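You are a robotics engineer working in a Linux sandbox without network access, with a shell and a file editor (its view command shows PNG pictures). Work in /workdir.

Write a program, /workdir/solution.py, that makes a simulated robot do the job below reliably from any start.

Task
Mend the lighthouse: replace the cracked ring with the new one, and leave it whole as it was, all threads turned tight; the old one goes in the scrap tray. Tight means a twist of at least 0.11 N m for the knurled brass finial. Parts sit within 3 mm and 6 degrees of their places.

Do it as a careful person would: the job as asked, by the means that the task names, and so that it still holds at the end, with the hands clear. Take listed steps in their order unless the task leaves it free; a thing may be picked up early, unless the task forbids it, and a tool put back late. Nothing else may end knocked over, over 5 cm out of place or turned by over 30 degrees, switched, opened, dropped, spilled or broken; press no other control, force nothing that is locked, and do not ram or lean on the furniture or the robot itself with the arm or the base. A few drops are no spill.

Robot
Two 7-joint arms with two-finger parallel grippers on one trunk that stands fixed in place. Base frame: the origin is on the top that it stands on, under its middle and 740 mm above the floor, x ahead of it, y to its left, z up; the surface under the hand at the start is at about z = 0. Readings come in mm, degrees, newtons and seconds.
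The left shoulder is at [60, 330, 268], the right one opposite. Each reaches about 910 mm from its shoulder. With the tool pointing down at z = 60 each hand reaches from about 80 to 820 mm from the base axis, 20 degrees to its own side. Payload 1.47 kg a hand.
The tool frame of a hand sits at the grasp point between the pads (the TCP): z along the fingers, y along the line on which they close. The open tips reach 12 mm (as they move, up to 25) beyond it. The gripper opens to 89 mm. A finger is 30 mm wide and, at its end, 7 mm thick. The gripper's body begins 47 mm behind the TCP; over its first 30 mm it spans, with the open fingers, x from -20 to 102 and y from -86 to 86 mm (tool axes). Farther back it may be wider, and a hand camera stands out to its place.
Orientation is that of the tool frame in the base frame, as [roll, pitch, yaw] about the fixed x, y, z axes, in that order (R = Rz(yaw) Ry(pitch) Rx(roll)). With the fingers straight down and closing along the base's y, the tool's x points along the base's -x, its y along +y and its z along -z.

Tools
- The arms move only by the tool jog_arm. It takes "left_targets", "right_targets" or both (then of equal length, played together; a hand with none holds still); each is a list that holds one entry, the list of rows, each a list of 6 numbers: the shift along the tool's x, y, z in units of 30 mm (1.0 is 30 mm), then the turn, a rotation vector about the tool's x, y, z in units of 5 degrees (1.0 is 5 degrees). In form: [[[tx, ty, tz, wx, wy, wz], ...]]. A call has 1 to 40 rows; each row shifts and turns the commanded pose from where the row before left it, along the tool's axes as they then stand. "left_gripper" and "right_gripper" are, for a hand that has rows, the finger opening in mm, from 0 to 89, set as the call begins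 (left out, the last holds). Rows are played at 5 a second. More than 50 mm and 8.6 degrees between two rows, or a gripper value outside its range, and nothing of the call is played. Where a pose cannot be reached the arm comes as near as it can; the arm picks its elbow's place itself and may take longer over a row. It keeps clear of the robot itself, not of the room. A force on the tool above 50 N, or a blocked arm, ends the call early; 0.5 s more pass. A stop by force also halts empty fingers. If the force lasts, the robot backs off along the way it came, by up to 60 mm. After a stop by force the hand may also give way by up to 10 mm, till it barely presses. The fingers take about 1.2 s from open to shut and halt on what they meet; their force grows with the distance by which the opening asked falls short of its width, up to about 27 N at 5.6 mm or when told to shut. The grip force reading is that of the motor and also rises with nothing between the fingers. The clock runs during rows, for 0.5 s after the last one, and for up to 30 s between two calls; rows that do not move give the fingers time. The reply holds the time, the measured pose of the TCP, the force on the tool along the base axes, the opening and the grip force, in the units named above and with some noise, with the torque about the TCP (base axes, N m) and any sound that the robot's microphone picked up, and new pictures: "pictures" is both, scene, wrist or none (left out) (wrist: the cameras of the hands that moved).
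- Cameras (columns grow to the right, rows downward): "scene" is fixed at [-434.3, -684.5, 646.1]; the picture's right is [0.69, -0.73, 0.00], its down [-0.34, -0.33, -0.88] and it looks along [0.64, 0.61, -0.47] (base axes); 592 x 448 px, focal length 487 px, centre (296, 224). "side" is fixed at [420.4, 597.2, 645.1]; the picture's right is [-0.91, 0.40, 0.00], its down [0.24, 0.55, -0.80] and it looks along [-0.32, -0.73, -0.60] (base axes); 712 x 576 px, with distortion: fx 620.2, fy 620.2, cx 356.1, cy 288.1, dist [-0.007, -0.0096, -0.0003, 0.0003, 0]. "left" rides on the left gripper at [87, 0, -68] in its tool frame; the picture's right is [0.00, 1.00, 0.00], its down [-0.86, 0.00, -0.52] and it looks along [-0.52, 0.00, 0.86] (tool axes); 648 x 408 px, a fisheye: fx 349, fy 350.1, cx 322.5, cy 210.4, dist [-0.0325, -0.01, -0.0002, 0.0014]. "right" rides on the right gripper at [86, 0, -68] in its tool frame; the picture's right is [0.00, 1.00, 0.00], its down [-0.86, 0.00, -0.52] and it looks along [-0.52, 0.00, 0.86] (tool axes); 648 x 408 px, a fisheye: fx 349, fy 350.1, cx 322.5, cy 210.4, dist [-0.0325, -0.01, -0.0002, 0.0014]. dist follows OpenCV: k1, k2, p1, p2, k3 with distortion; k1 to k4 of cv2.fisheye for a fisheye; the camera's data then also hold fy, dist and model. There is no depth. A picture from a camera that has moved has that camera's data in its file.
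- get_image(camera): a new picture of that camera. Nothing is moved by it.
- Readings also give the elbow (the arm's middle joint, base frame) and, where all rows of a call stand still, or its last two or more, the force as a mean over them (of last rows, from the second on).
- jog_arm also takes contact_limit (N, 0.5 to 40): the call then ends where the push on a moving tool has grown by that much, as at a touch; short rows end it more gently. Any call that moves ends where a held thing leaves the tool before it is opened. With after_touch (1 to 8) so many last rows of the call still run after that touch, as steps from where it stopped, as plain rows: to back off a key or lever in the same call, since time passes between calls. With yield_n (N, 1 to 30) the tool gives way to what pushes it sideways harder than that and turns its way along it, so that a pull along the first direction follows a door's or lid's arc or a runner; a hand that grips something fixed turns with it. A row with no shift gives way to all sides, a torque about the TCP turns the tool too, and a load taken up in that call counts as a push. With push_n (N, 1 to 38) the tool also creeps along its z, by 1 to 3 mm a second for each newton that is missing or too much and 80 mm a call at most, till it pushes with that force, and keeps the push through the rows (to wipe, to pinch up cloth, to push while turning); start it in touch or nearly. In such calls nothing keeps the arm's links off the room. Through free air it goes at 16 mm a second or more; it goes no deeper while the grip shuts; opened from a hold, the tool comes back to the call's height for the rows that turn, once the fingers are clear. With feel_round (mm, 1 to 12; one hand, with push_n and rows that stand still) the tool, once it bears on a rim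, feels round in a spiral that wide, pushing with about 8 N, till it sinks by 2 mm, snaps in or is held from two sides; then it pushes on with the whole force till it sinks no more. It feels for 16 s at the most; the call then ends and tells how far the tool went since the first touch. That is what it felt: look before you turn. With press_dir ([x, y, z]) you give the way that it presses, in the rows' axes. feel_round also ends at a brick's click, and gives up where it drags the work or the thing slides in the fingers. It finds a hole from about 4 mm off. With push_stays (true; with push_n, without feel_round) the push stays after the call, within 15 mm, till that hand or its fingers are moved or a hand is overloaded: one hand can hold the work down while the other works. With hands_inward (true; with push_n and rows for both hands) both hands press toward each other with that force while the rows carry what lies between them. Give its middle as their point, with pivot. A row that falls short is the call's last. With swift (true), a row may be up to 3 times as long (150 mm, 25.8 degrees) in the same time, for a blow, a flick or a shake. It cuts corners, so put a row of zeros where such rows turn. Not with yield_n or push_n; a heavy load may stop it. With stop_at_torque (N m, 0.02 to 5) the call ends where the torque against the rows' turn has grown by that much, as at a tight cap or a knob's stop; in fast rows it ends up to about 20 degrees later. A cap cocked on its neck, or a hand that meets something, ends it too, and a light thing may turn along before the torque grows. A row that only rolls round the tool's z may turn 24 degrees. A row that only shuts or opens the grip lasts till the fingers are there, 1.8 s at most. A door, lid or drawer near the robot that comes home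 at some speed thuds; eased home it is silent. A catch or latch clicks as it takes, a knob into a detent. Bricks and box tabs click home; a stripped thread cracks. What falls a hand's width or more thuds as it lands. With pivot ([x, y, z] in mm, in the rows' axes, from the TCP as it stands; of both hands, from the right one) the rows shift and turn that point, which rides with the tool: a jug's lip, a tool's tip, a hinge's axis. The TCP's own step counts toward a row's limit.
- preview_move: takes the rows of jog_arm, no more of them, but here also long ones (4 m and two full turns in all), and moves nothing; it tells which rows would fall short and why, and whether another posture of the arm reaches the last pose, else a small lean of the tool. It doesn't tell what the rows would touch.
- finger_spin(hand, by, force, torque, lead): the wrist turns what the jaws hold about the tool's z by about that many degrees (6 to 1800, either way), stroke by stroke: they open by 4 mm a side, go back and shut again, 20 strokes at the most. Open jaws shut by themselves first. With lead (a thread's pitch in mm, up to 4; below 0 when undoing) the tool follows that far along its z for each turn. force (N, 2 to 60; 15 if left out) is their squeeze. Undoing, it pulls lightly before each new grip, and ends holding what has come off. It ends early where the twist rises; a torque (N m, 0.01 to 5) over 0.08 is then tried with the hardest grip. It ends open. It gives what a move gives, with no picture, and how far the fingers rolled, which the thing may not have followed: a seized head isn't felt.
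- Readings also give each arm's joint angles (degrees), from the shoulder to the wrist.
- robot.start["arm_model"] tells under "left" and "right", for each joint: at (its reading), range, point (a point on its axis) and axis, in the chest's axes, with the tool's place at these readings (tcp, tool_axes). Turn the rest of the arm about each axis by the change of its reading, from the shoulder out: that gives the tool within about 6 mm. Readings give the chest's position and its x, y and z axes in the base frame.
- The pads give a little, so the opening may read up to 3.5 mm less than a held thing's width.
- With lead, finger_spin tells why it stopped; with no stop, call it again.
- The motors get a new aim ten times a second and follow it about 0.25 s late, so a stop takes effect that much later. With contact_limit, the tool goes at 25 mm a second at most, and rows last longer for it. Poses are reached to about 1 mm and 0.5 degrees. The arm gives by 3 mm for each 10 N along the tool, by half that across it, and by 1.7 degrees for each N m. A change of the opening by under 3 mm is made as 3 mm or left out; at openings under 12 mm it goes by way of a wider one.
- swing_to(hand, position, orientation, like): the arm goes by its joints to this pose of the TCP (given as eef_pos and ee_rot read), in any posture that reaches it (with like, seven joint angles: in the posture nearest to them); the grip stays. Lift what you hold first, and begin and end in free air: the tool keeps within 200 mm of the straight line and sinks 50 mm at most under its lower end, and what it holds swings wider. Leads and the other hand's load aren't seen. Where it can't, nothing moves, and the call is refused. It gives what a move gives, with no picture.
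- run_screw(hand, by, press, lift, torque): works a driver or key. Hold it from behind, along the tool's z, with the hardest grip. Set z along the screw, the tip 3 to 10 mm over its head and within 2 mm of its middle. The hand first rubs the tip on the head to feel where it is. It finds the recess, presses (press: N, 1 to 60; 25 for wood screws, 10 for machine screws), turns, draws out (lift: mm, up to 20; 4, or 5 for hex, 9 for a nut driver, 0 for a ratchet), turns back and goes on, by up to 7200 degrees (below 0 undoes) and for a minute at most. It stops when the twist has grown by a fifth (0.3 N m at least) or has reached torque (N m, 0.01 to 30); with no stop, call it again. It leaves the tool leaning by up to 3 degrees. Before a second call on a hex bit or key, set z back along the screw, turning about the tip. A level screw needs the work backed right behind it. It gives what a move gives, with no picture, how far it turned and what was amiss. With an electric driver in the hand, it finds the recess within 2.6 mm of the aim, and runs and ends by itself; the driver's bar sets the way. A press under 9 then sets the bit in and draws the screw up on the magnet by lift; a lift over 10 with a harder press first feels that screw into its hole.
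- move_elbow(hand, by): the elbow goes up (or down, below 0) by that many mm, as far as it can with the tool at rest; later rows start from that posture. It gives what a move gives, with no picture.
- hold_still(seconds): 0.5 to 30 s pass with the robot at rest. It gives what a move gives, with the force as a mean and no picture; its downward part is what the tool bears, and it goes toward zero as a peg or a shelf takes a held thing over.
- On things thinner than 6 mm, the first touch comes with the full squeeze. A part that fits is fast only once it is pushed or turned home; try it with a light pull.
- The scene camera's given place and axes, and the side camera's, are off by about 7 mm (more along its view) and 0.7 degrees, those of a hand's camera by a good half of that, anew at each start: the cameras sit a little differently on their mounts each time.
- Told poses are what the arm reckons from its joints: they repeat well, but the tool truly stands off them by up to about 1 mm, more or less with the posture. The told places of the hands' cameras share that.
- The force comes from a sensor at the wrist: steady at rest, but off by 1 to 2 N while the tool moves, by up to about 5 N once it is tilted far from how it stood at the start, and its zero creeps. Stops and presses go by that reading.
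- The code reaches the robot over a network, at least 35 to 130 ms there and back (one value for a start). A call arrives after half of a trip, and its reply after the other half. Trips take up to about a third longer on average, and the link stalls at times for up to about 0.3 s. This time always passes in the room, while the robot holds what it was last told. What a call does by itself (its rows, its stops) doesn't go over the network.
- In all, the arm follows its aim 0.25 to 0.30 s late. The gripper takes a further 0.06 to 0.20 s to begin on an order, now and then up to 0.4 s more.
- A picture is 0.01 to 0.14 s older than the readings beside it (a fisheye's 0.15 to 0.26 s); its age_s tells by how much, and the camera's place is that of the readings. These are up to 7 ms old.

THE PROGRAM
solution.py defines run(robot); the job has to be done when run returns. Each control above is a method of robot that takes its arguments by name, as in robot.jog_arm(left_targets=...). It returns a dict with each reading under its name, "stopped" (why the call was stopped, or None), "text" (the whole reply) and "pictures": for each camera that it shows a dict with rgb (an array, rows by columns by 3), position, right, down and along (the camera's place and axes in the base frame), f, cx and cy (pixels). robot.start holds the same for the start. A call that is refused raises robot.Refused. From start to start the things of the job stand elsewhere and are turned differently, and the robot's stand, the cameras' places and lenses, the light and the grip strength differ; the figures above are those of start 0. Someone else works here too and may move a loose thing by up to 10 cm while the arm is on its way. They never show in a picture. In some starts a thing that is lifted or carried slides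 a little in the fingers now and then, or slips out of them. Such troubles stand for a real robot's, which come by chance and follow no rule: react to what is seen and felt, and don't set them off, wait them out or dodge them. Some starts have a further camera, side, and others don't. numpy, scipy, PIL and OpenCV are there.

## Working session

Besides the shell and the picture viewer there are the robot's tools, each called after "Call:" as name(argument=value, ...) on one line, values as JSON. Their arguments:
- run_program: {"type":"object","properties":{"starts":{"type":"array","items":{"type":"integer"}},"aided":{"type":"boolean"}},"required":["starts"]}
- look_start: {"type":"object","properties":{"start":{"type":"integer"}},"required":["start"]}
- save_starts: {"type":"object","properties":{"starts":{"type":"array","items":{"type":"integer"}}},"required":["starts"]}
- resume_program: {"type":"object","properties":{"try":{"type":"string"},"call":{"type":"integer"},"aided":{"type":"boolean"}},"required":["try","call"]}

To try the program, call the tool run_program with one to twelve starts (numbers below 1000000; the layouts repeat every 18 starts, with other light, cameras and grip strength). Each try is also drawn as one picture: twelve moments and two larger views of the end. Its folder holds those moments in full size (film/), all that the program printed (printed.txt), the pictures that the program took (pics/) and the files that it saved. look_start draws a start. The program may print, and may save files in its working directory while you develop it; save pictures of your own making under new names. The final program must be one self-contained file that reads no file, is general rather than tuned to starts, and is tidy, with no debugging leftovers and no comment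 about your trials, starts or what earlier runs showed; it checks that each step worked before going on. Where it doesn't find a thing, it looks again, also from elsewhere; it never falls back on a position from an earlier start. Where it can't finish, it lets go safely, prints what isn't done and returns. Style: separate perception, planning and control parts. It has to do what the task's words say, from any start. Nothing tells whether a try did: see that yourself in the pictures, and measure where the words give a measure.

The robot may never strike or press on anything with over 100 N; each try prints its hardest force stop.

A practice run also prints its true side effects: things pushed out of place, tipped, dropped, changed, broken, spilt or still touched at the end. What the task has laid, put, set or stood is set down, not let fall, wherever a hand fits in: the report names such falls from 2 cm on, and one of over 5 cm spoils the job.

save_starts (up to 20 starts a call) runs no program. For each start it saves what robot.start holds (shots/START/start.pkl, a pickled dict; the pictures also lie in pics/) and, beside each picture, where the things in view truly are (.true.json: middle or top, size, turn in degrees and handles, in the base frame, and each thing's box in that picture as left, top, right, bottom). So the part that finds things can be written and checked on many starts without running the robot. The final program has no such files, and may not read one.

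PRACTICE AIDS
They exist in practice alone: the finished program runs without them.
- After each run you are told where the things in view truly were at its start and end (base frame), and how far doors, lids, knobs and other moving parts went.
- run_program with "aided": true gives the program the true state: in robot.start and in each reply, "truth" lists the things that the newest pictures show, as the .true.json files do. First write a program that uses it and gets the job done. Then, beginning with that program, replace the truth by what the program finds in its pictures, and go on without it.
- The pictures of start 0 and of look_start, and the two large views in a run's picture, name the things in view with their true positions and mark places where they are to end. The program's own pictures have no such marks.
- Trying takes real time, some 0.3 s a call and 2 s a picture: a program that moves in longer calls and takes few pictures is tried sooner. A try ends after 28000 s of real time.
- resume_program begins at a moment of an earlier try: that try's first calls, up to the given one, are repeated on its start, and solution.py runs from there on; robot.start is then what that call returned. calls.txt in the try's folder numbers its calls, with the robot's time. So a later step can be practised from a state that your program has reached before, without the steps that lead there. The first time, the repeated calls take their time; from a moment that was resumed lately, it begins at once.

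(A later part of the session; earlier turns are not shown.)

```bash
cd /workdir && cat src/f_job.py
```

```text
# ======================================================================================
# Control: the job
# ======================================================================================

SEEN, SURE = 0.2, 0.55        # agreements: enough where a thing is expected, and where it is not
ATTEMPTS = 8                  # for each step
NUDGES = np.vstack([np.zeros((2, 3)), circle(1.0, n=4), circle(2.2, n=6), circle(4.0, n=10)])
WRINGING = ((0.09, 45), (0.125, 21), (0.15, 15), (0.15, 15))    # N m, and the turn within which each is due


class Job:
    """Does the steps in their order. Each step looks, acts and checks, and can be taken up again."""

    def __init__(self, robot):
        self.robot = robot
        self.arms = [Arm(robot, side) for side in SHOULDERS]
        self.scene = Scene()
        self.planner = Planner(self.scene, self.arms, self.can_do)
        self.window_yaw = None    # of the cracked ring as it sat
        self.reseated = []        # parts that were taken off again because they sat high
        self.tight = False

    def steps(self):
        scene = self.scene
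        return [(self.survey,)] \
            + [(self.bring, part, 'table') for part in reversed(scene.upper)] \
            + [(self.bring, scene.old, 'tray')] \
            + [(self.bring, part, 'rod') for part in [scene.new] + scene.upper] \
            + [(self.tighten,), (self.check_scrap,)]

    def attempt(self, step, *arguments):
        for _ in range(ATTEMPTS):
            try:
                self.back_off()
                return step(*arguments)
            except (Trouble, self.robot.Refused) as trouble:
                print(f'Trying again: {trouble}.')
        raise Trouble('a step failed too often')

    def unfinished(self):
        scene = self.scene
        wanted = [(scene.old, 'tray', 'in the scrap tray')] \
            + [(part, 'rod', 'on the lighthouse') for part in [scene.new] + scene.upper]
        return [f'the {part.name} is not {words}' for part, where, words in wanted if part.where != where] \
            + ([] if self.tight else ['the finial has not been tightened'])

    # ---- moving about

    def rest(self, arm):
        goal = self.planner.resting(arm)
        if np.linalg.norm(arm.origin - goal.point) > 10 or abs(arm.stance.az - goal.az) > 10:
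            routes = list(self.planner.routes(arm, goal))
            arm.go(next(filter(arm.reaches, routes), routes[0]))
            arm.lift_elbow()

    def make_way_for(self, arm):
        for other in self.arms:
            if other is not arm:
                self.rest(other)

    def can_do(self, visit):
        self.make_way_for(visit.arm)
        stances = self.planner.route(visit.arm, visit.ready) + visit.stances()[1:]
        return visit.arm.reaches(stances + [stances[-1].at_height(max(LOW_WAY, visit.ready.point[2]))])

    @contextmanager
    def trying(self, visit):
        """Remember the visit if it goes wrong, so that the planner looks for another way."""
        self.planner.failed.append(visit)
        yield
        self.planner.failed.pop()

    def travel(self, visit, opening=None):
        self.make_way_for(visit.arm)
        with self.trying(visit):
            visit.arm.go(self.planner.route(visit.arm, visit.ready), None if visit.arm.part else opening)
        visit.arm.lift_elbow()

    def back_off(self):
        """Bring a hand that is in among things back to free air; it lets go of what it has not taken."""
        for arm in self.arms:
            if arm.way_out is not None:
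                if arm.part is None:
                    arm.set_fingers(max(arm.opening + 12, 36))
                self.come_out(arm)

    def come_out(self, arm):
        if arm.part and gap(arm.origin, self.scene.rock.place) < 25:
            arm.relieve()
            if not arm.slide(arm.way_out.point[2], 5.0):
                raise Trouble(f'the {arm.part.name} does not come off the rod')
        elif arm.part:
            arm.go([arm.stance.at_height(arm.way_out.point[2])])
        else:
            arm.go([replace(arm.stance, point=arm.way_out.point)])
        arm.way_out = None

    # ---- looking

    def look(self, arm):
        """A new picture; the hold of a held part is read from it, and the part is then left out."""
        view = arm.look()
        if arm.part:
            hold, score = fit_held(view, arm.hold)
            if score > 0.3:
                arm.hold = hold
            view.hide(arm.part.shape, *arm.hold.pose(view.origin, view.frame))
        elif arm.origin[2] > 150:
            self.scene.table.add(view)
        return view

    def locate(self, view, thing, reach=16.0):
        """Renew the place of a thing from a picture that should show it; returns how far it has moved."""
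        yaws = thing.yaw + np.arange(-30, 31, 10) if thing.lean % 180 else None
        seen = fit_resting([view], thing.shape, thing.place, reach, thing.lean, yaws)
        moved = gap(seen.place, thing.place)
        if seen.score < (SEEN if moved < 3 else SURE):
            if cover(view, thing.shape, thing.place) > 0.7 or hidden(view.position, thing.place):
                return 0.0
            thing.where = 'lost'
            raise Trouble(f'the {thing.name} is not where it was')
        thing.place, thing.yaw = seen.place, seen.yaw
        return moved

    def find(self, thing, views=()):
        """Look from one place after another till two pictures from different sides agree on the thing."""
        around = [] if thing.place is None else [thing.place + 70 * heading(a) for a in (0, 120, 240)]
        spots = [(spot, []) for spot in around + [at((300, y), 0) for y in (0, 260, -260, 520, -520)]]
        views, hints = list(views), []
        others = self.scene.blocks([thing] + ([] if thing.kind is None else [self.scene.tray]))
        rests = thing.kind.rests if thing.shaken else [0]
        for _ in range(16):
            while spots and not views:
                spot, eyes = spots.pop(0)
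                visit = self.planner.lookout(self.arms, spot, HIGH_WAY, eyes=eyes)
                if visit:
                    self.travel(visit, 89)
                    views.append(self.look(visit.arm))
            if not views:
                break
            view, doubts = views.pop(0), []
            for seen in search(view, thing.shape, rests):
                if seen.score < SURE or hidden(view.position, seen.place, others):
                    continue
                eyes = [eye for place, eye in hints if gap(seen.place, place) < 35]
                if any(parallax(seen.place, view.position, eye) > 10 for eye in eyes):
                    thing.where = 'tray' if self.scene.in_tray(seen.place) else 'table'
                    thing.place = at(seen.place, TRAY_FLOOR if thing.where == 'tray' else 0)
                    thing.yaw, thing.lean = seen.yaw, seen.lean
                    return
                hints.append((seen.place, view.position))
                doubts.append((seen.place, eyes + [view.position]))
            spots = doubts + spots
        raise Trouble(f'the {thing.name} is nowhere to be seen')

    def find_on_rod(self, part):
        """Whether a part that went missing over the rod has slid down it."""
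        rock = self.scene.rock
        if part.kind is None or part.place is None or gap(part.place, rock.place) > 25:
            return False
        for view in self.close_views(self.arms, rock.place, 200, 2):
            self.locate(view, rock)
            if fit_on_rod(view, part.shape, rock.place, part.kind.seat).score > 0.35:
                part.where, part.shaken = 'rod', False
                return True
        return False

    def close_views(self, arms, place, z, count):
        """Pictures of a place from one side after another."""
        eyes = []
        while len(eyes) < count:
            visit = self.planner.lookout(arms, place, z, (35, 70), eyes)
            if visit is None:
                return
            self.travel(visit, 89)
            eyes.append(visit.eye)
            yield self.look(visit.arm)

    def inspect(self, part):
        """See which way up a part lies that may have tipped over."""
        visit = self.planner.lookout(self.arms, part.place, 120, (35, 70))
        if visit is None:
            raise Trouble(f'no hand gets near the {part.name}')
        self.calibrate(visit.arm)
        views = list(self.close_views([visit.arm], part.place, 120, 3))
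        seen = fit_any_rest(views, part.shape, part.place, 20, part.kind.rests) if views else None
        if seen is None or seen.score < SEEN:
            part.where = 'lost'
            self.scene.shunned.append(Block(part.place, 20, 30))
            raise Trouble(f'the {part.name} does not show from close by')
        part.place, part.yaw, part.lean, part.shaken = seen.place, seen.yaw, seen.lean, bool(seen.lean)

    def recover(self, thing):
        if not self.find_on_rod(thing):
            self.find(thing)
            if thing.shaken:
                self.inspect(thing)

    def survey(self):
        """Bring both hands to rest and find the lighthouse, the tray and the new ring."""
        scene = self.scene
        leftward = sum(arm.origin[1] for arm in self.arms) > 0
        for arm in self.arms if leftward else self.arms[::-1]:
            self.rest(arm)
        views = [self.look(arm) for arm in self.arms]
        for thing in (scene.rock, scene.tray, scene.new):
            if thing.where == 'lost':
                self.find(thing, views)
        visit = self.planner.lookout(self.arms, scene.rock.place, HIGH_WAY)
        if visit:
            self.travel(visit)
            self.locate(self.look(visit.arm), scene.rock, 30)

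    def calibrate(self, arm):
        """Find how the hand's camera sits on its mount, from pictures of the lighthouse from all sides."""
        if arm.camera.calibrated:
            return
        visit = self.planner.sweep([arm], +1)
        first = visit.ready.at_height(200)
        stops = [self.planner.lookout([arm], self.scene.rock.place, z, (aside,)) for z, aside in ((310, 0), (200, 100))] \
            + [replace(visit, ready=replace(first, az=first.az + share * visit.sweep)) for share in (0, 1, 0.5)]
        views = []
        for stop in filter(None, stops):
            self.travel(stop, 89)
            views.append(self.look(arm))
        stack = [part.kind for part in self.scene.stack()]
        self.scene.rock.where = 'lost'
        self.scene.rock.place = calibrate(views, self.scene.rock.place, stack[-2:] if FINIAL in stack else stack[-1:])
        self.scene.rock.where = 'table'

    def read_windows(self, ring):
        """The yaw of a ring's windows, from as many sides as it takes to be sure."""
        votes, on_rod = np.zeros(90), ring.where == 'rod'
        for view in self.close_views(self.arms, self.scene.place_of(ring), 185 if on_rod else 130, 4):
            self.locate(view, self.scene.rock if on_rod else ring)
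            votes += window_votes(view, self.scene.place_of(ring))
            if window_yaw(votes) is not None:
                return window_yaw(votes)
        print(f'The windows of the {ring.name} could not be made out.')
        return 0.0

    # ---- taking and putting

    def bring(self, part, where):
        """Get a part onto the table, into the tray or onto the rod, from wherever it is."""
        scene = self.scene
        for _ in range(16):
            if part.where == where:
                return
            arm = next((arm for arm in self.arms if arm.part), None)
            lost = [thing for thing in [scene.rock, scene.tray] + scene.parts if thing.where == 'lost']
            if arm and (arm.part is not part or where == 'table'):
                self.deliver(arm, 'table')
            elif lost:
                self.recover(lost[0])
            elif arm:
                self.deliver(arm, where)
            elif not (self.fetch(part, where) or any(self.fetch(other, 'table') for other in scene.neighbours(part))):
                raise Trouble(f'no hand can get at the {part.name}')
        raise Trouble(f'the {part.name} has not got to its place')

    def fetch(self, part, where):
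        """Take a part that is to go there; tells whether a hand could get at it."""
        scene = self.scene
        if part is scene.old and self.window_yaw is None:
            self.window_yaw = self.read_windows(part)
        visit, relaying = self.planner.pick(part, where)
        if visit and part is scene.new and where == 'rod' and not relaying:
            part.twist = self.read_windows(part) - self.window_yaw
            visit, relaying = self.planner.pick(part, where)
        if visit is None:
            return False
        self.calibrate(visit.arm)
        visit.arm.relaying = relaying
        with self.trying(visit):
            self.take(visit, part)
        return True

    def deliver(self, arm, where):
        """Put the held part there, or else on the table to be taken anew."""
        part = arm.part
        visit = None if where == 'table' or arm.relaying else self.planner.put(arm, part, where)
        if visit is None:
            part.relays += where != 'table'
            visit, where = self.planner.park(arm, part, for_both=where != 'table'), 'table'
        with self.trying(visit):
            if where == 'rod':
                self.thread_on(visit)
            else:
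                self.set_down(visit, where)

    def sight(self, view, part):
        """Where a part that is about to be taken stands. Glare may hide one on the rod; the fingers will tell."""
        if part.where != 'rod':
            self.locate(view, part)
            return part.place
        self.locate(view, self.scene.rock)
        seen = fit_on_rod(view, part.shape, self.scene.rock.place, part.kind.seat)
        high = seen.score > SEEN and seen.place[2] > part.kind.seat + 1.5
        return at(self.scene.rock.place, seen.place[2] if high else part.kind.seat)

    def missed(self, part):
        """Note that a part is not where or not as the fingers expected it."""
        part.where, part.place, part.shaken = 'lost', at(self.scene.place_of(part), 0), True
        return Trouble(f'the fingers missed the {part.name}')

    def take(self, visit, part):
        """Go down round a part, grip it and lift it clear."""
        arm, kind = visit.arm, part.kind
        self.travel(visit, kind.width + kind.spare)
        place = self.sight(self.look(arm), part)
        if gap(place, visit.place) > 25:
            raise Trouble(f'the {part.name} has been moved')
        visit = make_visit(arm, place, part.where, visit.hold, visit.goal.az, visit.sweep)
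        self.go_in(visit)
        if part.where != 'rod':
            self.locate(self.look(arm), part, 8)
            place = part.place
        if visit.sweep:
            hold = self.unscrew(visit)
        else:
            arm.trim(visit.hold.stance(place, visit.goal.az))
            hold = visit.hold.taken(place, arm.origin, arm.frame)
            if not arm.shut_on(kind):
                raise self.missed(part)
        arm.part, arm.hold, arm.taken_at = part, hold, arm.stance.az
        part.where, part.lean = 'hand', 0.0
        self.come_out(arm)

    @staticmethod
    def go_in(visit):
        """From ready to the goal, slowly wherever the hand may touch something."""
        arm = visit.arm
        arm.trim(visit.ready, 2.0)
        arm.way_out = visit.ready
        if arm.feel(visit.goal) and arm.origin[2] > visit.goal.point[2] + 2.5:
            raise Trouble('the hand touched something on its way down')

    def let_go(self, arm, where, wider):
        arm.set_fingers(arm.part_with(where).kind.width + wider)
        self.come_out(arm)

    def set_down(self, visit, where):
        """Stand the held part on the table or in the tray."""
        arm, part, scene, place = visit.arm, visit.arm.part, self.scene, visit.place
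        self.travel(visit)
        view = self.look(arm)
        if where == 'tray':
            if self.locate(view, scene.tray, 24) > 30:
                raise Trouble('the tray has been moved')
            place = at(scene.tray.place, TRAY_FLOOR)
        elif shows_something(view, place, 50):
            scene.shunned.append(Block(place, 30, 30))
            raise Trouble('the spot on the table is taken')
        visit = make_visit(arm, place, where, arm.hold, visit.goal.az)
        self.go_in(replace(visit, goal=visit.goal.shifted(7 * UP)))
        if not arm.feel(visit.goal.shifted(-8 * UP), 1.2, 2.5):
            raise Trouble(f'the {part.name} met nothing to stand on')
        arm.relieve()
        self.let_go(arm, where, 11 if where == 'tray' else 16)
        if part.shaken:
            part.where = 'lost'
        else:
            self.locate(self.look(arm), part)

    def thread_on(self, visit):
        """Lower the held part over the rod onto its seat; the finial is screwed down."""
        arm, part = visit.arm, visit.arm.part
        self.travel(visit)
        if not any(self.enter(visit, nudge) for nudge in NUDGES):
            raise Trouble(f'the {part.name} does not go onto the rod')
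        if visit.sweep:
            arm.part_with('rod')
            arm.roll(visit.sweep, THREAD_PITCH * visit.sweep / 360, stop_at_torque=0.1)
            arm.set_fingers(FINIAL.width + 13)
            self.come_out(arm)
            return
        seated = arm.height_for(part.kind.seat)
        if arm.slide(seated - 6, 1.2, 6.0) or arm.origin[2] > seated + 4:
            raise Trouble(f'the {part.name} does not come down on its seat')
        self.let_go(arm, 'rod', part.kind.spare)
        if self.sight(self.look(arm), part)[2] > part.kind.seat + 3 and part not in self.reseated:
            self.reseated.append(part)
            self.fetch(part, 'rod')
            raise Trouble(f'the {part.name} did not look seated')

    def enter(self, visit, nudge):
        """Try to get the held part over the rod, this far beside the aim; tells whether it went on."""
        arm, part = visit.arm, visit.arm.part
        if not nudge.any():
            self.aim(arm, part, visit.goal.az)
        above = arm.hold.stance(at(self.scene.rock.place + nudge, ROD_TOP + 5), visit.goal.az)
        arm.way_out = above.shifted(19 * UP)
        arm.trim(above)
        arm.slide(arm.height_for(ROD_TOP - 12), 1.2, 4.0)
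        depth = arm.height_for(ROD_TOP) - arm.origin[2]
        if visit.sweep:
            entered = depth > 1.5
        else:
            entered = depth > 8 and arm.slide(arm.height_for(part.kind.seat + 7), 5.0)
        if not entered:
            self.come_out(arm)
        return entered

    def aim(self, arm, part, az):
        """Hover over the rod till a picture shows the held part upright above it."""
        for _ in range(3):
            self.locate(self.look(arm), self.scene.rock)
            if arm.relaying:
                raise Trouble(f'the {part.name} has slid in the fingers')
            ready = make_visit(arm, self.scene.seat(part), 'rod', arm.hold, az).ready
            if gap(ready.point, arm.origin) < 4 and abs(ready.tilt - arm.stance.tilt) < 3:
                return
            arm.go([ready])

    def check_scrap(self):
        """See that the cracked ring still lies in the tray."""
        scene = self.scene
        self.bring(scene.old, 'tray')
        visit = self.planner.lookout(self.arms, scene.tray.place, LOW_WAY)
        if visit:
            self.travel(visit, 89)
            view = self.look(visit.arm)
            self.locate(view, scene.tray, 24)
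            self.locate(view, scene.old, 24)

    # ---- the finial

    def roll_back(self, arm, goal):
        """Let go of the finial and bring the open hand round to where the next stroke begins."""
        if arm.opening < FINIAL.width + 8 or abs(goal.az - arm.stance.az) > 3:
            rise = goal.point[2] - arm.origin[2] + arm.push[2] / PUSH_STIFFNESS
            arm.roll(goal.az - arm.stance.az, rise, FINIAL.width + 12)
        arm.trim(goal, 1.1)

    def stroke(self, arm, angle, **settings):
        """Grip the finial and turn it, never pulling, which would turn the lighthouse along.

        Tells whether a stop ended the turn.
        """
        stopped = arm.roll(angle, min(0.0, THREAD_PITCH * angle / 360), 0, **settings)
        if not arm.grips(FINIAL):
            arm.set_fingers(0)
        if not arm.grips(FINIAL):
            raise self.missed(self.scene.finial)
        return stopped

    @staticmethod
    def centred(arm, goal):
        """A hand that turns off the rod's axis is pulled aside by twice its error; this makes up for it."""
        pulled = np.hypot(*arm.push[:2]) > 1.5
        return goal.shifted(at(arm.origin - goal.point, 0) / 2) if pulled else goal

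    def unscrew(self, visit):
        """Undo the finial stroke by stroke till it can be lifted; returns its hold."""
        arm, goal = visit.arm, visit.goal
        lead = THREAD_PITCH * visit.sweep / 360
        for z in visit.place[2] + np.arange(0, 9.5, lead):
            self.roll_back(arm, goal.at_height(min(z, THREAD_START) + FINIAL.grip[1]))
            self.stroke(arm, visit.sweep)
            goal = self.centred(arm, goal)
            if z + lead > THREAD_START - 0.1:
                arm.set_fingers(FINIAL.squeeze)
                arm.relieve()
                hold = visit.hold.taken(at(goal.point, THREAD_START), arm.origin, arm.frame)
                if arm.slide(arm.origin[2] + 7, 1.0, 4.0):
                    return hold
        raise Trouble('the finial does not come off')

    def tighten(self):
        """Run the finial down its thread till it bears, then turn it tight."""
        scene, finial = self.scene, self.scene.finial
        self.bring(finial, 'rod')
        if scene.rock.where == 'lost':
            self.find(scene.rock)
        visit = self.planner.sweep([arm for arm in self.arms if arm.camera.calibrated], -1)
        arm = visit.arm
        self.travel(visit, FINIAL.width + 12)
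        self.sight(self.look(arm), finial)
        visit = make_visit(arm, scene.seat(finial) - UP, 'rod', visit.hold, visit.goal.az, visit.sweep)
        self.go_in(visit)
        goal, twist, turns = visit.goal, 0.0, 0.0
        while turns < 8 and not twist:
            self.roll_back(arm, goal)
            bears = self.stroke(arm, visit.sweep, stop_at_torque=0.06)
            turns += max(goal.az - arm.stance.az, 45) / 360
            if bears:
                twist = self.wring(arm, goal)
            else:
                goal = self.centred(arm, goal)
        arm.set_fingers(FINIAL.width + 12)
        self.come_out(arm)
        if self.sight(self.look(arm), finial)[2] > FINIAL.seat + 2.5:
            raise Trouble('the finial has not come down on the roof')
        if twist <= TIGHT:
            raise Trouble('the finial does not get tight')
        print(f'The finial bore a twist of {twist} N m.')
        self.tight = True

    def wring(self, arm, goal):
        """Turn the finial on slowly against rising torques; returns the greatest that it bore."""
        borne = 0.0
        for torque, angle in WRINGING:
            self.roll_back(arm, goal)
            if not self.stroke(arm, -angle, step=1.5, stop_at_torque=torque):
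                return borne
            borne = torque
        # The hand springs back after a stop, so the last turn has none.
        self.roll_back(arm, goal)
        self.stroke(arm, -10, step=2.5)
        return borne

    def wind_up(self):
        """Set down whatever a hand still holds and bring both hands clear."""
        for arm in self.arms:
            try:
                if arm.part and arm.way_out and gap(arm.origin, self.scene.rock.place) < 25:
                    self.let_go(arm, 'rod', arm.part.kind.spare)
                if arm.part:
                    self.attempt(self.bring, arm.part, 'table')
                self.attempt(self.rest, arm)
            except (Trouble, self.robot.Refused) as trouble:
                print(f'The {arm.side} hand could not be brought to rest: {trouble}.')


def run(robot):
    job = Job(robot)
    try:
        for step in job.steps():
            job.attempt(*step)
    except Trouble as trouble:
        print(f'Giving up: {trouble}.')
    job.wind_up()
    missing = job.unfinished()
    print('Not done: ' + '; '.join(missing) + '.' if missing else 'The lighthouse is mended.')
```

```bash
cd /workdir && cat src/a_head.py src/d_plan.py
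```

```text
"""Mend the lighthouse: swap the cracked ring for the new one and screw the finial tight.

The file has four parts: the models of the things, perception, planning and control.
Lengths are in mm and angles in degrees, in the base frame unless a name says otherwise.
"""
import heapq
from contextlib import contextmanager
from dataclasses import dataclass, replace

import cv2
import numpy as np
from scipy.optimize import least_squares
from scipy.spatial.transform import Rotation

UP = np.array([0.0, 0.0, 1.0])


class Trouble(Exception):
    """A step did not work out."""


def wrap(angle, period=360.0):
    return (angle + period / 2) % period - period / 2


def heading(angle):
    """Level unit vector (or vectors) at this azimuth."""
    a = np.radians(angle)
    return np.stack([np.cos(a), np.sin(a), np.zeros_like(a)], -1)


def azimuth(v):
    return np.degrees(np.arctan2(v[..., 1], v[..., 0]))


def unit(v):
    return v / np.maximum(np.linalg.norm(v, axis=-1, keepdims=True), 1e-9)


def at(xy, z):
    return np.array([xy[0], xy[1], z], float)


def gap(a, b):
    """Level distance between two places."""
    return float(np.hypot(a[0] - b[0], a[1] - b[1]))


def circle(radius, z=0.0, n=48):
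    return radius * heading(np.arange(n) * 360.0 / n) + z * UP


def turned(angle):
    return Rotation.from_euler('z', angle, degrees=True).as_matrix()


def frame_along(axis):
    """A rotation whose z is this axis."""
    side = unit(np.cross([0.0, 1.0, 0.0] if abs(axis[1]) < 0.9 else [1.0, 0.0, 0.0], axis))
    return np.column_stack([side, np.cross(axis, side), axis])


# ======================================================================================
# Planning
# ======================================================================================

LOW_WAY, HIGH_WAY, REST_HEIGHT = 225.0, 345.0, 400.0    # heights of the TCP on its way
TALLEST = 290.0                                         # unknown things are taken to be this tall
FREE_ROUND = 540.0                                      # farther from the robot they may be walls
MOST_ROLL = 145.0                                       # of the wrist, either way
MOST_REACH = 730.0                                      # from the shoulder to the wrist


@dataclass(eq=False)
class Thing:
    """What is known of a thing: where is 'rod', 'table', 'tray', 'hand' or 'lost'."""
    name: str
    shape: Shape
    where: str = 'lost'
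    place: np.ndarray = None  # middle of its underside, as last known
    kind: Kind = None         # of a part of the lighthouse
    yaw: float = 0.0          # of the tray, or that toward which a fallen part leans
    lean: float = 0.0
    twist: float = 0.0        # how far a part is turned from the way it belongs
    shaken: bool = False      # it may have tipped over since it was last seen
    relays: int = 0           # how often it has been set down only to be taken anew

    def block(self):
        radius, height = self.shape.radius - min(self.shape.flats), self.shape.height
        if self.lean % 180:
            return Block(self.place, np.hypot(radius, height / 2), 2 * radius)
        return Block(self.place, radius, height, self.shape.flats, self.yaw)


def new_part(name, kind, where):
    return Thing(name, kind.shape, where, kind=kind)


class Scene:
    """The things of the job and the table round them."""

    def __init__(self):
        self.rock, self.tray = Thing('lighthouse', SEA), Thing('scrap tray', TRAY)
        self.old, self.new = new_part('cracked ring', RING, 'rod'), new_part('new ring', RING, 'lost')
        self.upper = [new_part(name, kind, 'rod') for name, kind in
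                      (('gallery', GALLERY), ('lantern', LANTERN), ('roof', ROOF), ('finial', FINIAL))]
        self.finial = self.upper[-1]
        self.parts = [self.old, self.new] + self.upper
        self.table = TableMap()
        self.shunned = []     # spots that turned out to be taken

    def seat(self, part):
        return at(self.rock.place, part.kind.seat)

    def place_of(self, part):
        return self.seat(part) if part.where == 'rod' else part.place

    def stack(self):
        return [part for part in self.parts if part.where == 'rod']

    def blocks(self, without=()):
        blocks = ROBOT_BLOCKS + self.shunned
        if self.rock.place is not None and self.rock not in without:
            top = max([RING.seat] + [p.kind.seat + p.shape.height for p in self.stack()])
            blocks = blocks + [Block(self.rock.place, radius, height)
                               for radius, height in (*ROCK_STEPS, (33, top), (14, ROD_TOP))]
        return blocks + [thing.block() for thing in [self.tray] + self.parts
                         if thing.where in ('table', 'tray') and thing not in without]

    def neighbours(self, part):
        """The loose parts that stand close enough to keep the fingers from this one, nearest first."""
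        loose = [other for other in self.parts if other is not part and other.where in ('table', 'tray')]
        return sorted((other for other in loose if gap(other.place, self.place_of(part)) < 100),
                      key=lambda other: gap(other.place, self.place_of(part)))

    def in_tray(self, place):
        return self.tray.where == 'table' and self.tray.block().level_distance(place) < -8

    def room(self):
        """A plan of the distance to what has not been seen as table or as a known thing."""
        return self.table.room([(b.place, b.radius + np.hypot(*b.flats) + 35) for b in self.blocks()])


def hidden(eye, place, blocks=ROBOT_BLOCKS):
    """Whether one of these blocks stands at a place, or between it and a camera."""
    line = np.linspace(eye, place + 15 * UP, 24)
    return min(block.distance(line).min() for block in blocks) < 8


def farthest(z):
    """How far from its shoulder a wrist reaches at this height."""
    return np.sqrt(MOST_REACH ** 2 - (z - 170) ** 2)


def raised(shoulder, stance, z, reach):
    """The stance lifted to a height and drawn in, so that the wrist stays within reach."""
    stance = stance.at_height(max(z, stance.point[2]))
    beyond = gap(stance.wrist, shoulder) - min(reach, farthest(stance.wrist[2]))
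    return stance.shifted(-max(beyond, 0) * heading(azimuth(stance.wrist - shoulder)))


def trespass(free):
    """The cost of having this little room to an unknown area, which may be the space under a leaning thing."""
    return np.interp(free, (-60, -20, 10), (14, 2, 0))


def parallax(place, eye, other_eye):
    """The angle between two lines of sight to a place."""
    return np.degrees(np.arccos(min(unit(eye - place) @ unit(other_eye - place), 1.0)))


def way(shoulder, stances, step, turn):
    """Stances at short intervals along a way through these, swinging round the shoulder."""
    ends = np.array([[azimuth(s.point - shoulder), gap(s.point, shoulder), s.point[2], s.az, s.tilt]
                     for s in stances])
    steps = []
    for first, last in zip(ends, ends[1:]):
        change = last - first
        length = np.linalg.norm([np.radians(change[0]) * max(first[1], last[1]), *change[1:3]])
        count = int(np.ceil(max(length / step, np.hypot(*change[3:]) / turn)))
        steps += [Stance(shoulder + radius * heading(bearing) + z * UP, az, tilt)
                  for bearing, radius, z, az, tilt in np.linspace(first, last, count + 1)[1:]]
    return steps or list(stances[-1:])


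class Chain:
    """The links of an arm. It follows its tool by the least motion of the joints, so its elbow can be foreseen."""

    def __init__(self, model, chest):
        self.zero, self.limits = np.array(model['at']), np.transpose(model['range'])
        self.points, self.axes = chest + model['point'], unit(np.array(model['axis']))
        self.tcp, self.tool = chest + model['tcp'], np.transpose(model['tool_axes'])

    def pose(self, joints):
        """A point on each joint's axis, those axes, and the origin and axes of the tool."""
        own_turns = Rotation.from_rotvec(self.axes * (joints - self.zero)[:, None], degrees=True).as_matrix()
        turn, shift, points, axes = np.eye(3), np.zeros(3), [], []
        for own, point, axis in zip(own_turns, self.points, self.axes):
            points.append(turn @ point + shift)
            axes.append(turn @ axis)
            turn = turn @ own
            shift = points[-1] - turn @ point
        return np.array(points), np.array(axes), turn @ self.tcp + shift, turn @ self.tool

    def follow(self, joints, stances):
        """For each stance in turn: the joints, points from the elbow to the wrist, and how far the tool stays off."""
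        track = []
        points, axes, origin, frame = self.pose(joints)
        for stance in stances:
            for _ in range(2):
                rates = np.vstack([np.cross(axes, origin - points).T / 1000, axes.T])
                due = np.r_[(stance.point - origin) / 1000, Rotation.from_matrix(stance.frame @ frame.T).as_rotvec()]
                step = rates.T @ np.linalg.solve(rates @ rates.T + 1e-5 * np.eye(6), due)
                joints = np.clip(joints + np.degrees(step), *self.limits)
                points, axes, origin, frame = self.pose(joints)
            track.append((joints, np.linspace(points[3], points[5], 8), np.linalg.norm(stance.point - origin)))
        return [np.array(column) for column in zip(*track)]


@dataclass(frozen=True, eq=False)
class Visit:
    """How a hand goes in to a place: from ready, in free air, to goal, where it may roll by sweep."""
    arm: object
    place: np.ndarray
    ready: Stance
    goal: Stance
    hold: Hold = None
    sweep: float = 0.0
    cost: float = 0.0

    @property
    def eye(self):
        """Where the camera is while the hand stands ready."""
        return self.ready.point + self.ready.frame @ self.arm.camera.place

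    def stances(self):
        rolled = [replace(self.goal, az=self.goal.az + self.sweep * share) for share in (0.5, 1)]
        return [self.ready, self.goal] + (rolled if self.sweep else [])


def make_visit(arm, place, where, hold, az, sweep=0.0):
    """Onto the rod the hand goes straight down, onto the table along its fingers."""
    goal = hold.stance(place, az)
    back = (ROD_TOP + 24 - place[2]) * UP if where == 'rod' else -105 * goal.frame[:, 2]
    return Visit(arm, place, goal.shifted(back), goal, hold, sweep)


class Planner:
    """Chooses the arm, the way round of its hand and the spots where parts are parked."""

    def __init__(self, scene, arms, can_do):
        """can_do tells whether an arm reaches all through a visit."""
        self.scene, self.arms, self.can_do = scene, arms, can_do
        self.failed = []      # visits that went wrong, to be done in another way if there is one

    def blocks(self, arm, without=()):
        """What this arm keeps clear of: the scene, and the other hand at rest."""
        rests = [self.resting(other) for other in self.arms if other is not arm]
        return self.scene.blocks(without) + [Block(s.point + 20 * heading(s.az) - 25 * UP, 100, 300) for s in rests]

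    # ---- costs

    @staticmethod
    def stretch(arm, wrists):
        """How awkward these places of its wrist are for the arm."""
        reach, across = (np.linalg.norm((wrists - arm.shoulder * [1, side, 1])[..., :2], axis=-1) for side in (1, -1))
        cost = ((reach - 400) / 250) ** 2 + 2 * ramp(reach, 260, 160) \
            + 1.5 * ramp(across, 300, 235) + 18 * ramp(across, 235, 195)
        return np.where(reach > farthest(wrists[..., 2]), np.inf, cost)

    def strain(self, arm, stance):
        roll = abs(stance.az - arm.bearing(stance.point))
        return np.inf if roll > MOST_ROLL else 0.6 * (roll / 90) ** 2 + self.stretch(arm, stance.wrist)

    @staticmethod
    def crowding(stance, cloud, blocks, room):
        """How near the hand comes to known things, and how much of it hangs low or far out over unknown ones."""
        points = stance.point + cloud @ stance.frame.T
        clearance = min(block.distance(points).min() for block in blocks)
        exposed = (points[:, 2] < TALLEST) | (np.linalg.norm(points[:, :2], axis=1) > FREE_ROUND)
        free = np.where(exposed, read_plan(room, points), np.inf)
        return np.inf if clearance < 0 else \
            5 * ramp(clearance, 35, 0) ** 2 + 12 * ramp(free, 40, 0).mean() + trespass(free.min())

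    def posture_cost(self, visit, room):
        """The cost of joints near their ends, of a forearm low over unknown things and of a stray elbow.

        No camera watches the room behind and beside the robot, and a wall may be close.
        """
        arm = visit.arm
        route = self.route(arm, visit.ready)
        coming = way(arm.shoulder, [arm.stance] + route, 50, 12)
        joints, forearms, misses = arm.chain.follow(arm.joints, coming + way(arm.shoulder, visit.stances(), 50, 12))
        low = forearms[forearms[..., 2] < TALLEST]
        elbows = np.vstack([arm.elbow, forearms[:, 0]])
        outside = np.maximum((elbows - arm.shoulder) * [-1, np.sign(arm.shoulder[1]), 0], 0)
        stray = np.interp(np.linalg.norm(outside, axis=1), (130, 200, 260, 300), (0, 5, 6, 20))
        to_go = np.minimum(joints - arm.chain.limits[0], arm.chain.limits[1] - joints)[len(coming) // 2:].min()
        jerk = abs(np.diff(joints, axis=0)).max()
        return stray[len(coming):].max() + stray.max() - stray[0] + trespass(read_plan(room, low).min(initial=99) - 25) \
            + 4 * ramp(to_go, 10, 0) + 2 * ramp(jerk, 25, 60) + 8 * ramp(misses.max(), 3, 12)

    def failures(self, visit):
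        return sum(f.arm is visit.arm and gap(f.place, visit.place) < 25 and abs(f.goal.az - visit.goal.az) < 25
                   for f in self.failed)

    def priced(self, visits, opening, without, extra=lambda visit: 0.0):
        """The visits that seem possible, cheapest first."""
        cloud, room = hand_points(opening), self.scene.room()
        blocks = {arm: self.blocks(arm, without) for arm in self.arms}
        priced = []
        for visit in visits:
            arm = visit.arm
            cost = max(self.strain(arm, s) for s in visit.stances()) + 5 * self.failures(visit) ** 2 + extra(visit)
            if cost < np.inf:
                cost += max(self.crowding(s, cloud, blocks[arm], room) for s in visit.stances()) \
                    + 8 * hidden(visit.eye, visit.place)
            if cost < np.inf:
                priced.append(replace(visit, cost=cost))
        return sorted(priced, key=lambda visit: visit.cost)

    @staticmethod
    def azimuths(arm, place, step=10):
        return arm.bearing(place) + np.arange(-140, 141, step)

    @staticmethod
    def changing_to(arm):
        return (0 if arm.camera.calibrated else 1.5) + (0.5 if arm.origin[2] > REST_HEIGHT - 20 else 0)

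    def choose(self, options, most=np.inf):
        """The cheapest option that can be done, or None; an option is a list of visits and an extra cost."""
        postures, verdicts, room = {}, {}, self.scene.room()
        queue = sorted((extra + sum(v.cost for v in visits), k, False) for k, (visits, extra) in enumerate(options))
        while queue and queue[0][0] < most and len(verdicts) < 150:
            cost, k, appraised = heapq.heappop(queue)
            visits = options[k][0]
            if not all(verdicts.get(visit, True) for visit in visits):
                continue
            if not appraised:
                postures.update({visit: self.posture_cost(visit, room) for visit in visits if visit not in postures})
                heapq.heappush(queue, (cost + sum(postures[visit] for visit in visits), k, True))
            elif all(verdicts.get(visit) or verdicts.setdefault(visit, self.can_do(visit)) for visit in visits):
                return options[k]
        return None

    def best(self, visits, most=np.inf):
        option = self.choose([([visit], self.changing_to(visit.arm)) for visit in visits], most)
        return option and option[0][0]

    # ---- visits to choose from

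    def sweeps(self, arm, place, hold, sense):
        """Visits to the top of the rod in which the hand rolls as far as it may."""
        visits = [make_visit(arm, place, 'rod', hold, az, sense * sweep)
                  for sweep in (180, 130, 80) for az in self.azimuths(arm, place, 20) + sense * 10]
        return self.priced(visits, 40, [self.scene.rock], lambda visit: (180 - abs(visit.sweep)) / 30)

    def picks(self, arm, part, hold):
        place = self.scene.place_of(part)
        if part is self.scene.finial and part.where == 'rod':
            return self.sweeps(arm, place, hold, +1)
        visits = [make_visit(arm, place, part.where, hold, az) for az in self.azimuths(arm, place)]
        below = {'rod': self.scene.rock, 'tray': self.scene.tray}.get(part.where)
        return self.priced(visits, part.kind.width + part.kind.spare, [part, below])

    def puts(self, arm, part, where, hold):
        """Visits that put a part on the rod or in the tray, whichever way round it comes to lie."""
        scene = self.scene
        if where == 'rod' and not hold.clears_rod():
            return []
        if part is scene.finial:
            return self.sweeps(arm, scene.seat(part), hold, -1)
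        place = scene.seat(part) if where == 'rod' else at(scene.tray.place, TRAY_FLOOR)
        visits = [make_visit(arm, place, where, hold, az) for az in self.azimuths(arm, place)]
        return self.priced(visits, part.kind.width + 12, [part, scene.rock if where == 'rod' else scene.tray])

    def fitting(self, puts, part, where, twist):
        """Those of the puts that leave the part the right way round; twist is its own less the hand's azimuth."""
        if where != 'rod' or part is self.scene.finial:
            return puts
        return [put for put in puts if abs(wrap(put.goal.az + twist, part.kind.period)) <= 5]

    def parking_spots(self, part, users):
        """Spots of bare table near the lighthouse that suit these arms, with their costs."""
        scene = self.scene
        spots = np.round(scene.rock.place) + square(400, 20.0)
        room = read_plan(scene.room(), spots)
        apart = np.min([block.level_distance(spots) for block in scene.blocks([part])], 0)
        cost = np.linalg.norm(spots - scene.rock.place, axis=1) / 90 + 3 * ramp(apart, 115, 55) \
            + 3 * ramp(room, 150, 60) + 3 * ramp(spots[:, 0], 190, 90)
        for user in users:
            cost += 1.5 * self.stretch(user, spots + 330 * UP) \
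                + 3 * ramp(np.linalg.norm(spots - user.shoulder, axis=1), 320, 240)
        cost[(room < 55) | (apart < 55) | (read_plan(band_mean(scene.table.bare, 0, 45), spots) < 0.97)] = np.inf
        chosen = []
        while len(chosen) < 10 and cost.min() < np.inf:
            spot = spots[np.argmin(cost)]
            chosen.append((spot, cost.min()))
            cost[np.linalg.norm(spots - spot, axis=1) < 35] = np.inf
        return chosen

    # ---- choices

    def pick(self, part, where):
        """How to take a part that is to go there, or None; and whether it has to be set down and taken anew."""
        if part.lean:
            return self.righting(part), True
        usual = Hold.usual(part.kind)
        picks = {arm: self.picks(arm, part, usual) for arm in self.arms}
        any_picks = sum(picks.values(), [])
        if part.where != 'rod':
            any_picks += [pick for arm in self.arms for tilt in part.kind.shallow
                          for pick in self.picks(arm, part, Hold.shallow(part.kind, tilt))]
        options = [([pick], self.changing_to(pick.arm) + 60) for pick in any_picks]
        direct = []
        for arm in self.arms if where != 'table' else ():
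            puts = self.puts(arm, part, where, usual)
            direct += [([pick, put], self.changing_to(arm)) for pick in picks[arm]
                       for put in self.fitting(puts, part, where, part.twist - pick.goal.az)]
            options += [([pick, put], self.changing_to(pick.arm) + 4 + 12 * part.relays)
                        for pick in any_picks for put in puts[:4]]
        option = self.choose(direct + options)
        return option and option[0][0], where != 'table' and not any(option is other for other in direct)

    def righting(self, part):
        """How to take a fallen part by its sides, so that tilting the hand brings it toward upright."""
        holds = [Hold.sideways(part.kind, sense * part.lean, tilt)
                 for sense in (1, -1) for tilt in np.arange(TILTS[1], TILTS[0], -10)]
        visits = []
        for hold in filter(lambda hold: hold and hold.righted()[1] < 35, holds):
            for arm in self.arms:
                bearing = arm.bearing(part.place)
                along = bearing + wrap(part.yaw + 180 * (hold.lean < 0) - bearing)
                visits += [make_visit(arm, part.place, part.where, hold, az)
                           for az in ([along] if part.lean % 180 else self.azimuths(arm, part.place, 20))]
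        opening = part.kind.width + part.kind.spare
        return self.best(self.priced(visits, opening, [part], lambda visit: visit.hold.righted()[1] / 5))

    def put(self, arm, part, where):
        """How to put the held part on the rod or in the tray, or None."""
        twist = part.twist - arm.taken_at
        puts = self.fitting(self.puts(arm, part, where, arm.hold), part, where, twist)
        if where == 'rod' and part is not self.scene.finial:
            puts = [replace(make_visit(arm, put.place, where, arm.hold,
                                       put.goal.az - wrap(put.goal.az + twist, part.kind.period)), cost=put.cost)
                    for put in puts]
        return self.best([put for put in puts if self.failures(put) < 2], 22 + 15 * part.relays)

    def park(self, arm, part, for_both=False):
        """How to stand the held part on the table, where this arm or both can take it again."""
        visits = [replace(make_visit(arm, spot, 'table', arm.hold, az), cost=cost)
                  for spot, cost in self.parking_spots(part, self.arms if for_both else [arm])
                  for az in self.azimuths(arm, spot, 20)]
        visit = self.best(self.priced(visits, part.kind.width + 16, [part], lambda visit: visit.cost))
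        if visit is None:
            raise Trouble(f'there is no spot to set the {part.name} down')
        return visit

    def sweep(self, arms, sense):
        """How one of these arms rolls its hand round the finial's place."""
        place, hold = self.scene.seat(self.scene.finial), Hold.usual(FINIAL)
        visit = self.best([visit for arm in arms for visit in self.sweeps(arm, place, hold, sense)])
        if visit is None:
            raise Trouble('no hand can turn above the lighthouse')
        return visit

    def lookout(self, arms, place, z, asides=(0, 60, 120, 180), eyes=()):
        """A stance from which the camera looks down at a place, from another side than these earlier eyes."""
        stances = [(arm, Stance(at(place, z) + aside * heading(az), az))
                   for arm in arms for az in self.azimuths(arm, place, 20) for aside in asides]
        visits = [Visit(arm, place, stance, stance) for arm, stance in stances]
        visits = [visit for visit in visits if all(parallax(place, visit.eye, eye) > 16 for eye in eyes)]
        return self.best(self.priced(visits, 89, (), lambda visit: gap(visit.goal.point, place) / 80))

    def resting(self, arm):
        """High up, ahead of the shoulder or as far outward as leaves room round the lighthouse."""
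        for bearing in np.sign(arm.shoulder[1]) * np.array([5.0, 20.0, 35.0]):
            point = arm.shoulder + 340 * heading(bearing) + REST_HEIGHT * UP
            if self.scene.rock.place is None or gap(point, self.scene.rock.place) > 245:
                break
        return Stance(point, bearing)

    # ---- routes

    def routes(self, arm, goal):
        """Ways to the goal: first those that keep clear of everything, from low to high, then the least tight."""
        start = arm.stance
        cloud = hand_points(arm.opening)
        if arm.part:
            origin, frame = arm.hold.pose(np.zeros(3), np.eye(3))
            cloud = np.vstack([cloud, origin + arm.part.shape.body()[::6] @ frame.T])
        blocks, room = self.blocks(arm), self.scene.room()

        def swept(stances):
            return np.vstack([s.point + cloud @ s.frame.T for s in way(arm.shoulder, stances, 25, 15)])

        def clearances(points):
            return np.array([block.distance(points).min() for block in blocks])

        wanted = np.minimum(clearances(np.vstack([swept([start]), swept([goal])])) - 3, 15)
        tight = []
        for level in (min(start.point[2], goal.point[2], LOW_WAY), 200, LOW_WAY, TALLEST - 45, HIGH_WAY):
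            for reach in (np.inf, 420):
                ends = [raised(arm.shoulder, end, level, reach) for end in (start, goal)]
                across = swept(ends)
                lack = 16 - read_plan(room, across[across[:, 2] < TALLEST]).min(initial=99)
                if lack <= 0 or level == HIGH_WAY:
                    lack = max(wanted - clearances(swept([start] + ends + [goal])))
                    if lack <= 0:
                        yield ends + [goal]
                    else:
                        tight.append((lack, ends + [goal]))
        yield from (stances for _, stances in sorted(tight, key=lambda entry: entry[0]))

    def route(self, arm, goal):
        return next(self.routes(arm, goal))
```

```bash
cd /workdir && cat src/e_arm.py; cat runs/035_start161/printed.txt | head -40
```

```text
# ======================================================================================
# Control: one arm
# ======================================================================================

STILL = [0.0] * 6
SIDE_STIFFNESS, PUSH_STIFFNESS = 6.7, 3.4     # of the arm, N per mm


class Arm:
    """Moves one arm, and keeps its readings and what it holds."""

    def __init__(self, robot, side):
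        self.robot, self.side, self.shoulder = robot, side, SHOULDERS[side]
        self.reply = robot.start
        self.camera = Camera(robot.start['pictures'][side], self.origin, self.frame)
        self.chain = Chain(robot.start['arm_model'][side], np.array(robot.start['chest position']))
        self.part = self.hold = None
        self.relaying = False  # the part is to be set down and taken anew
        self.taken_at = 0.0   # the hand's azimuth when it took the part
        self.way_out = None   # the stance to back off to, while the hand is in among things
        self.free_force = self._read('contact_force')

    # ---- readings

    def _read(self, name):
        return np.array(self.reply[f'{self.side}_{name}'], float)

    @property
    def origin(self):
        return self._read('eef_pos')

    @property
    def frame(self):
        return Rotation.from_euler('xyz', self._read('ee_rot'), degrees=True).as_matrix()

    @property
    def opening(self):
        return float(self._read('opening'))

    @property
    def joints(self):
        return self._read('joint angles')

    @property
    def elbow(self):
        return self._read('elbow')

    @property
    def push(self):
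        """The force on the tool, less what it read in free air."""
        return self._read('contact_force') - self.free_force

    def bearing(self, point):
        return float(azimuth(point - self.shoulder))

    @property
    def stance(self):
        frame = self.frame
        az = azimuth(np.cross(UP, frame[:, 1]))
        about = self.bearing(self.origin) + self.joints[6] * np.sign(self.shoulder[1])
        tilt = np.degrees(np.arctan2(-frame[:, 2] @ heading(az), -frame[2, 2]))
        return Stance(self.origin, about + wrap(az - about), tilt)

    def grips(self, kind, slack=4.5):
        """Whether the fingers press on such a part; slack is how much further they may have shut."""
        return -slack < self.opening - kind.width < 6 and self._read('finger_force') > 3

    def height_for(self, z):
        """The height of the TCP at which the held part's underside is at z."""
        return z - (self.frame @ self.hold.offset)[2]

    def part_with(self, where):
        """Note where and which way round the held part leaves the hand; returns it."""
        part, self.part = self.part, None
        part.where, part.twist = where, part.twist + self.stance.az - self.taken_at
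        part.shaken = part.shaken or where == 'lost'
        part.place = at(self.hold.pose(self.origin, self.frame)[0], TRAY_FLOOR if where == 'tray' else 0)
        return part

    # ---- moves

    def _turn_to(self, stance):
        return float(np.degrees(Rotation.from_matrix(self.frame.T @ stance.frame).magnitude()))

    def _rows(self, stances):
        rows, origin, frame = [], self.origin, self.frame
        for stance in stances:
            turn = Rotation.from_matrix(frame.T @ stance.frame).as_rotvec(degrees=True)
            rows.append(np.r_[(stance.point - origin) @ frame / 30, turn / 5].tolist())
            origin, frame = stance.point, stance.frame
        return rows

    def _play(self, rows, opening=None, **stops):
        """Play rows; tells whether they were stopped."""
        if opening is not None:
            stops[f'{self.side}_gripper'] = float(np.clip(opening, 0, 89))
        self.reply = self.robot.jog_arm(**{f'{self.side}_targets': [rows]}, **stops)
        if self.part and not self.grips(self.part.kind):
            self.relaying = True
            if not self.grips(self.part.kind, self.part.kind.width / 2):
                raise Trouble(f'the {self.part_with("lost").name} has left the fingers')
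        return bool(self.reply['stopped'])

    def reaches(self, stances):
        rows = self._rows(way(self.shoulder, [self.stance] + stances, 70, 20))
        reply = self.robot.preview_move(**{f'{self.side}_targets': [rows[:40]]})
        return 'fall short' not in reply['text']

    def _follow(self, stances, step, opening=None, **stops):
        """Move through stances; tells whether the tool was stopped or fell short."""
        straighten = [self.stance] if self._turn_to(self.stance) > 2 else []
        steps = straighten + way(self.shoulder, [self.stance] + stances, step, 7.5)
        for k in range(0, len(steps), 38):
            if self._play(self._rows(steps[k:k + 38]) + [STILL] * 2 * (k + 38 >= len(steps)), opening, **stops):
                return True
        return np.linalg.norm(self.origin - stances[-1].point) > 6 or self._turn_to(stances[-1]) > 4

    def go(self, stances, opening=None):
        """Move through free air; an arm that meets something goes back a good bit of the way it came."""
        start = self.stance
        if self._follow(stances, 30 if self.part else 40, opening):
            self.wait(1.0)
            passed = [start] + way(self.shoulder, [start] + stances, 30, 7.5)
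            k = int(np.argmin([np.linalg.norm(s.point - self.origin) + 4 * self._turn_to(s) for s in passed]))
            self._follow(passed[max(k - 8, 0):max(k, 1)][::-1], 30)
            raise Trouble(f'the {self.side} arm was stopped on its way')

    def feel(self, goal, step=5.0, limit=5.0):
        """Move slowly toward a stance; tells whether the tool touched something."""
        return self._follow([goal], step, contact_limit=limit)

    def trim(self, goal, within=0.7):
        """Make up for the small error with which the arm lands."""
        for _ in range(2):
            if np.linalg.norm(self.origin - goal.point) > within:
                self.go([goal])

    def relieve(self, keep=0.5):
        """Give way to the push on the tool, but for a light press downward."""
        self.wait()
        for _ in range(2):
            push = self.push
            shift = at(push / SIDE_STIFFNESS, max(push[2] - keep, 0) / PUSH_STIFFNESS)
            if np.linalg.norm(shift) < 0.25:
                break
            self._play([np.r_[np.clip(shift, -4, 4) @ self.frame / 30, 0, 0, 0].tolist()] + [STILL] * 2)

    def slide(self, z, step, most=8.0):
        """Move straight up or down along the rod, giving way where it rubs; tells whether z was reached.

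        Where the hand gets no further it tries again with more force, up to most.
        """
        limit = 3.5
        for _ in range(12):
            last = self.origin[2]
            if not self.feel(self.stance.at_height(z), step, limit):
                return True
            stuck = abs(self.origin[2] - last) < 1.0
            self.relieve()
            limit, step = limit + 2 * stuck, min(step, 2.5)
            if limit > most:
                break
        return False

    def lift_elbow(self):
        """The elbow drifts sideways as the hand moves about; this brings it back over the arm."""
        stance, bearing = self.stance, self.bearing(self.origin)
        aside = (self.elbow - self.shoulder) @ heading(bearing + 90)
        if abs(aside) > 35 and abs(stance.tilt) < 5 and abs(stance.az - bearing) < 45:
            self.reply = self.robot.move_elbow(hand=self.side, by=300)

    def roll(self, angle, rise=0.0, opening=None, step=20.5, **stops):
        """Set the fingers, then turn the hand about its own axis by this much azimuth while it rises."""
        count = max(1, int(np.ceil(abs(angle) / step)))
        row = [0, 0, -rise / count / 30, 0, 0, -angle / count / 5]
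        return self._play([STILL] * 2 * (opening is not None) + [row] * count + [STILL] * 2, opening, **stops)

    def set_fingers(self, opening):
        self._play([STILL] * 2, opening)

    def shut_on(self, kind):
        """Grip such a part firmly; tells whether there is one between the fingers."""
        self.set_fingers(kind.squeeze)
        if self.grips(kind) and self._read('finger_force') < 12:
            self.set_fingers(0)
            self.set_fingers(kind.squeeze)
        return self.grips(kind)

    def wait(self, seconds=0.5):
        self.reply = self.robot.hold_still(seconds=seconds)

    def look(self):
        """A picture with the arm at rest in free air."""
        self.wait()
        self.free_force = self._read('contact_force')
        rgb = self.robot.get_image(camera=self.side)['pictures'][self.side]['rgb']
        return View(np.asarray(rgb), self.camera, self.origin, self.frame, self.opening)
DROP ('lantern', 'table') -60.00170042486026
Trying again: the lantern has left the fingers.
DROP ('new ring', 'rod') -29.900594467783833
Trying again: the new ring has left the fingers.
Trying again: the lantern is not where it was.
Trying again: the hand touched something on its way down.
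Trying again: the hand touched something on its way down.
Trying again: the hand touched something on its way down.
Trying again: the hand touched something on its way down.
Trying again: the hand touched something on its way down.
Trying again: the hand touched something on its way down.
Giving up: a step failed too often.
Trying again: the hand touched something on its way down.
Not done: the new ring is not on the lighthouse; the gallery is not on the lighthouse; the lantern is not on the lighthouse; the roof is not on the lighthouse; the finial is not on the lighthouse; the finial has not been tightened.
calls 376 pics 62 real 701
```

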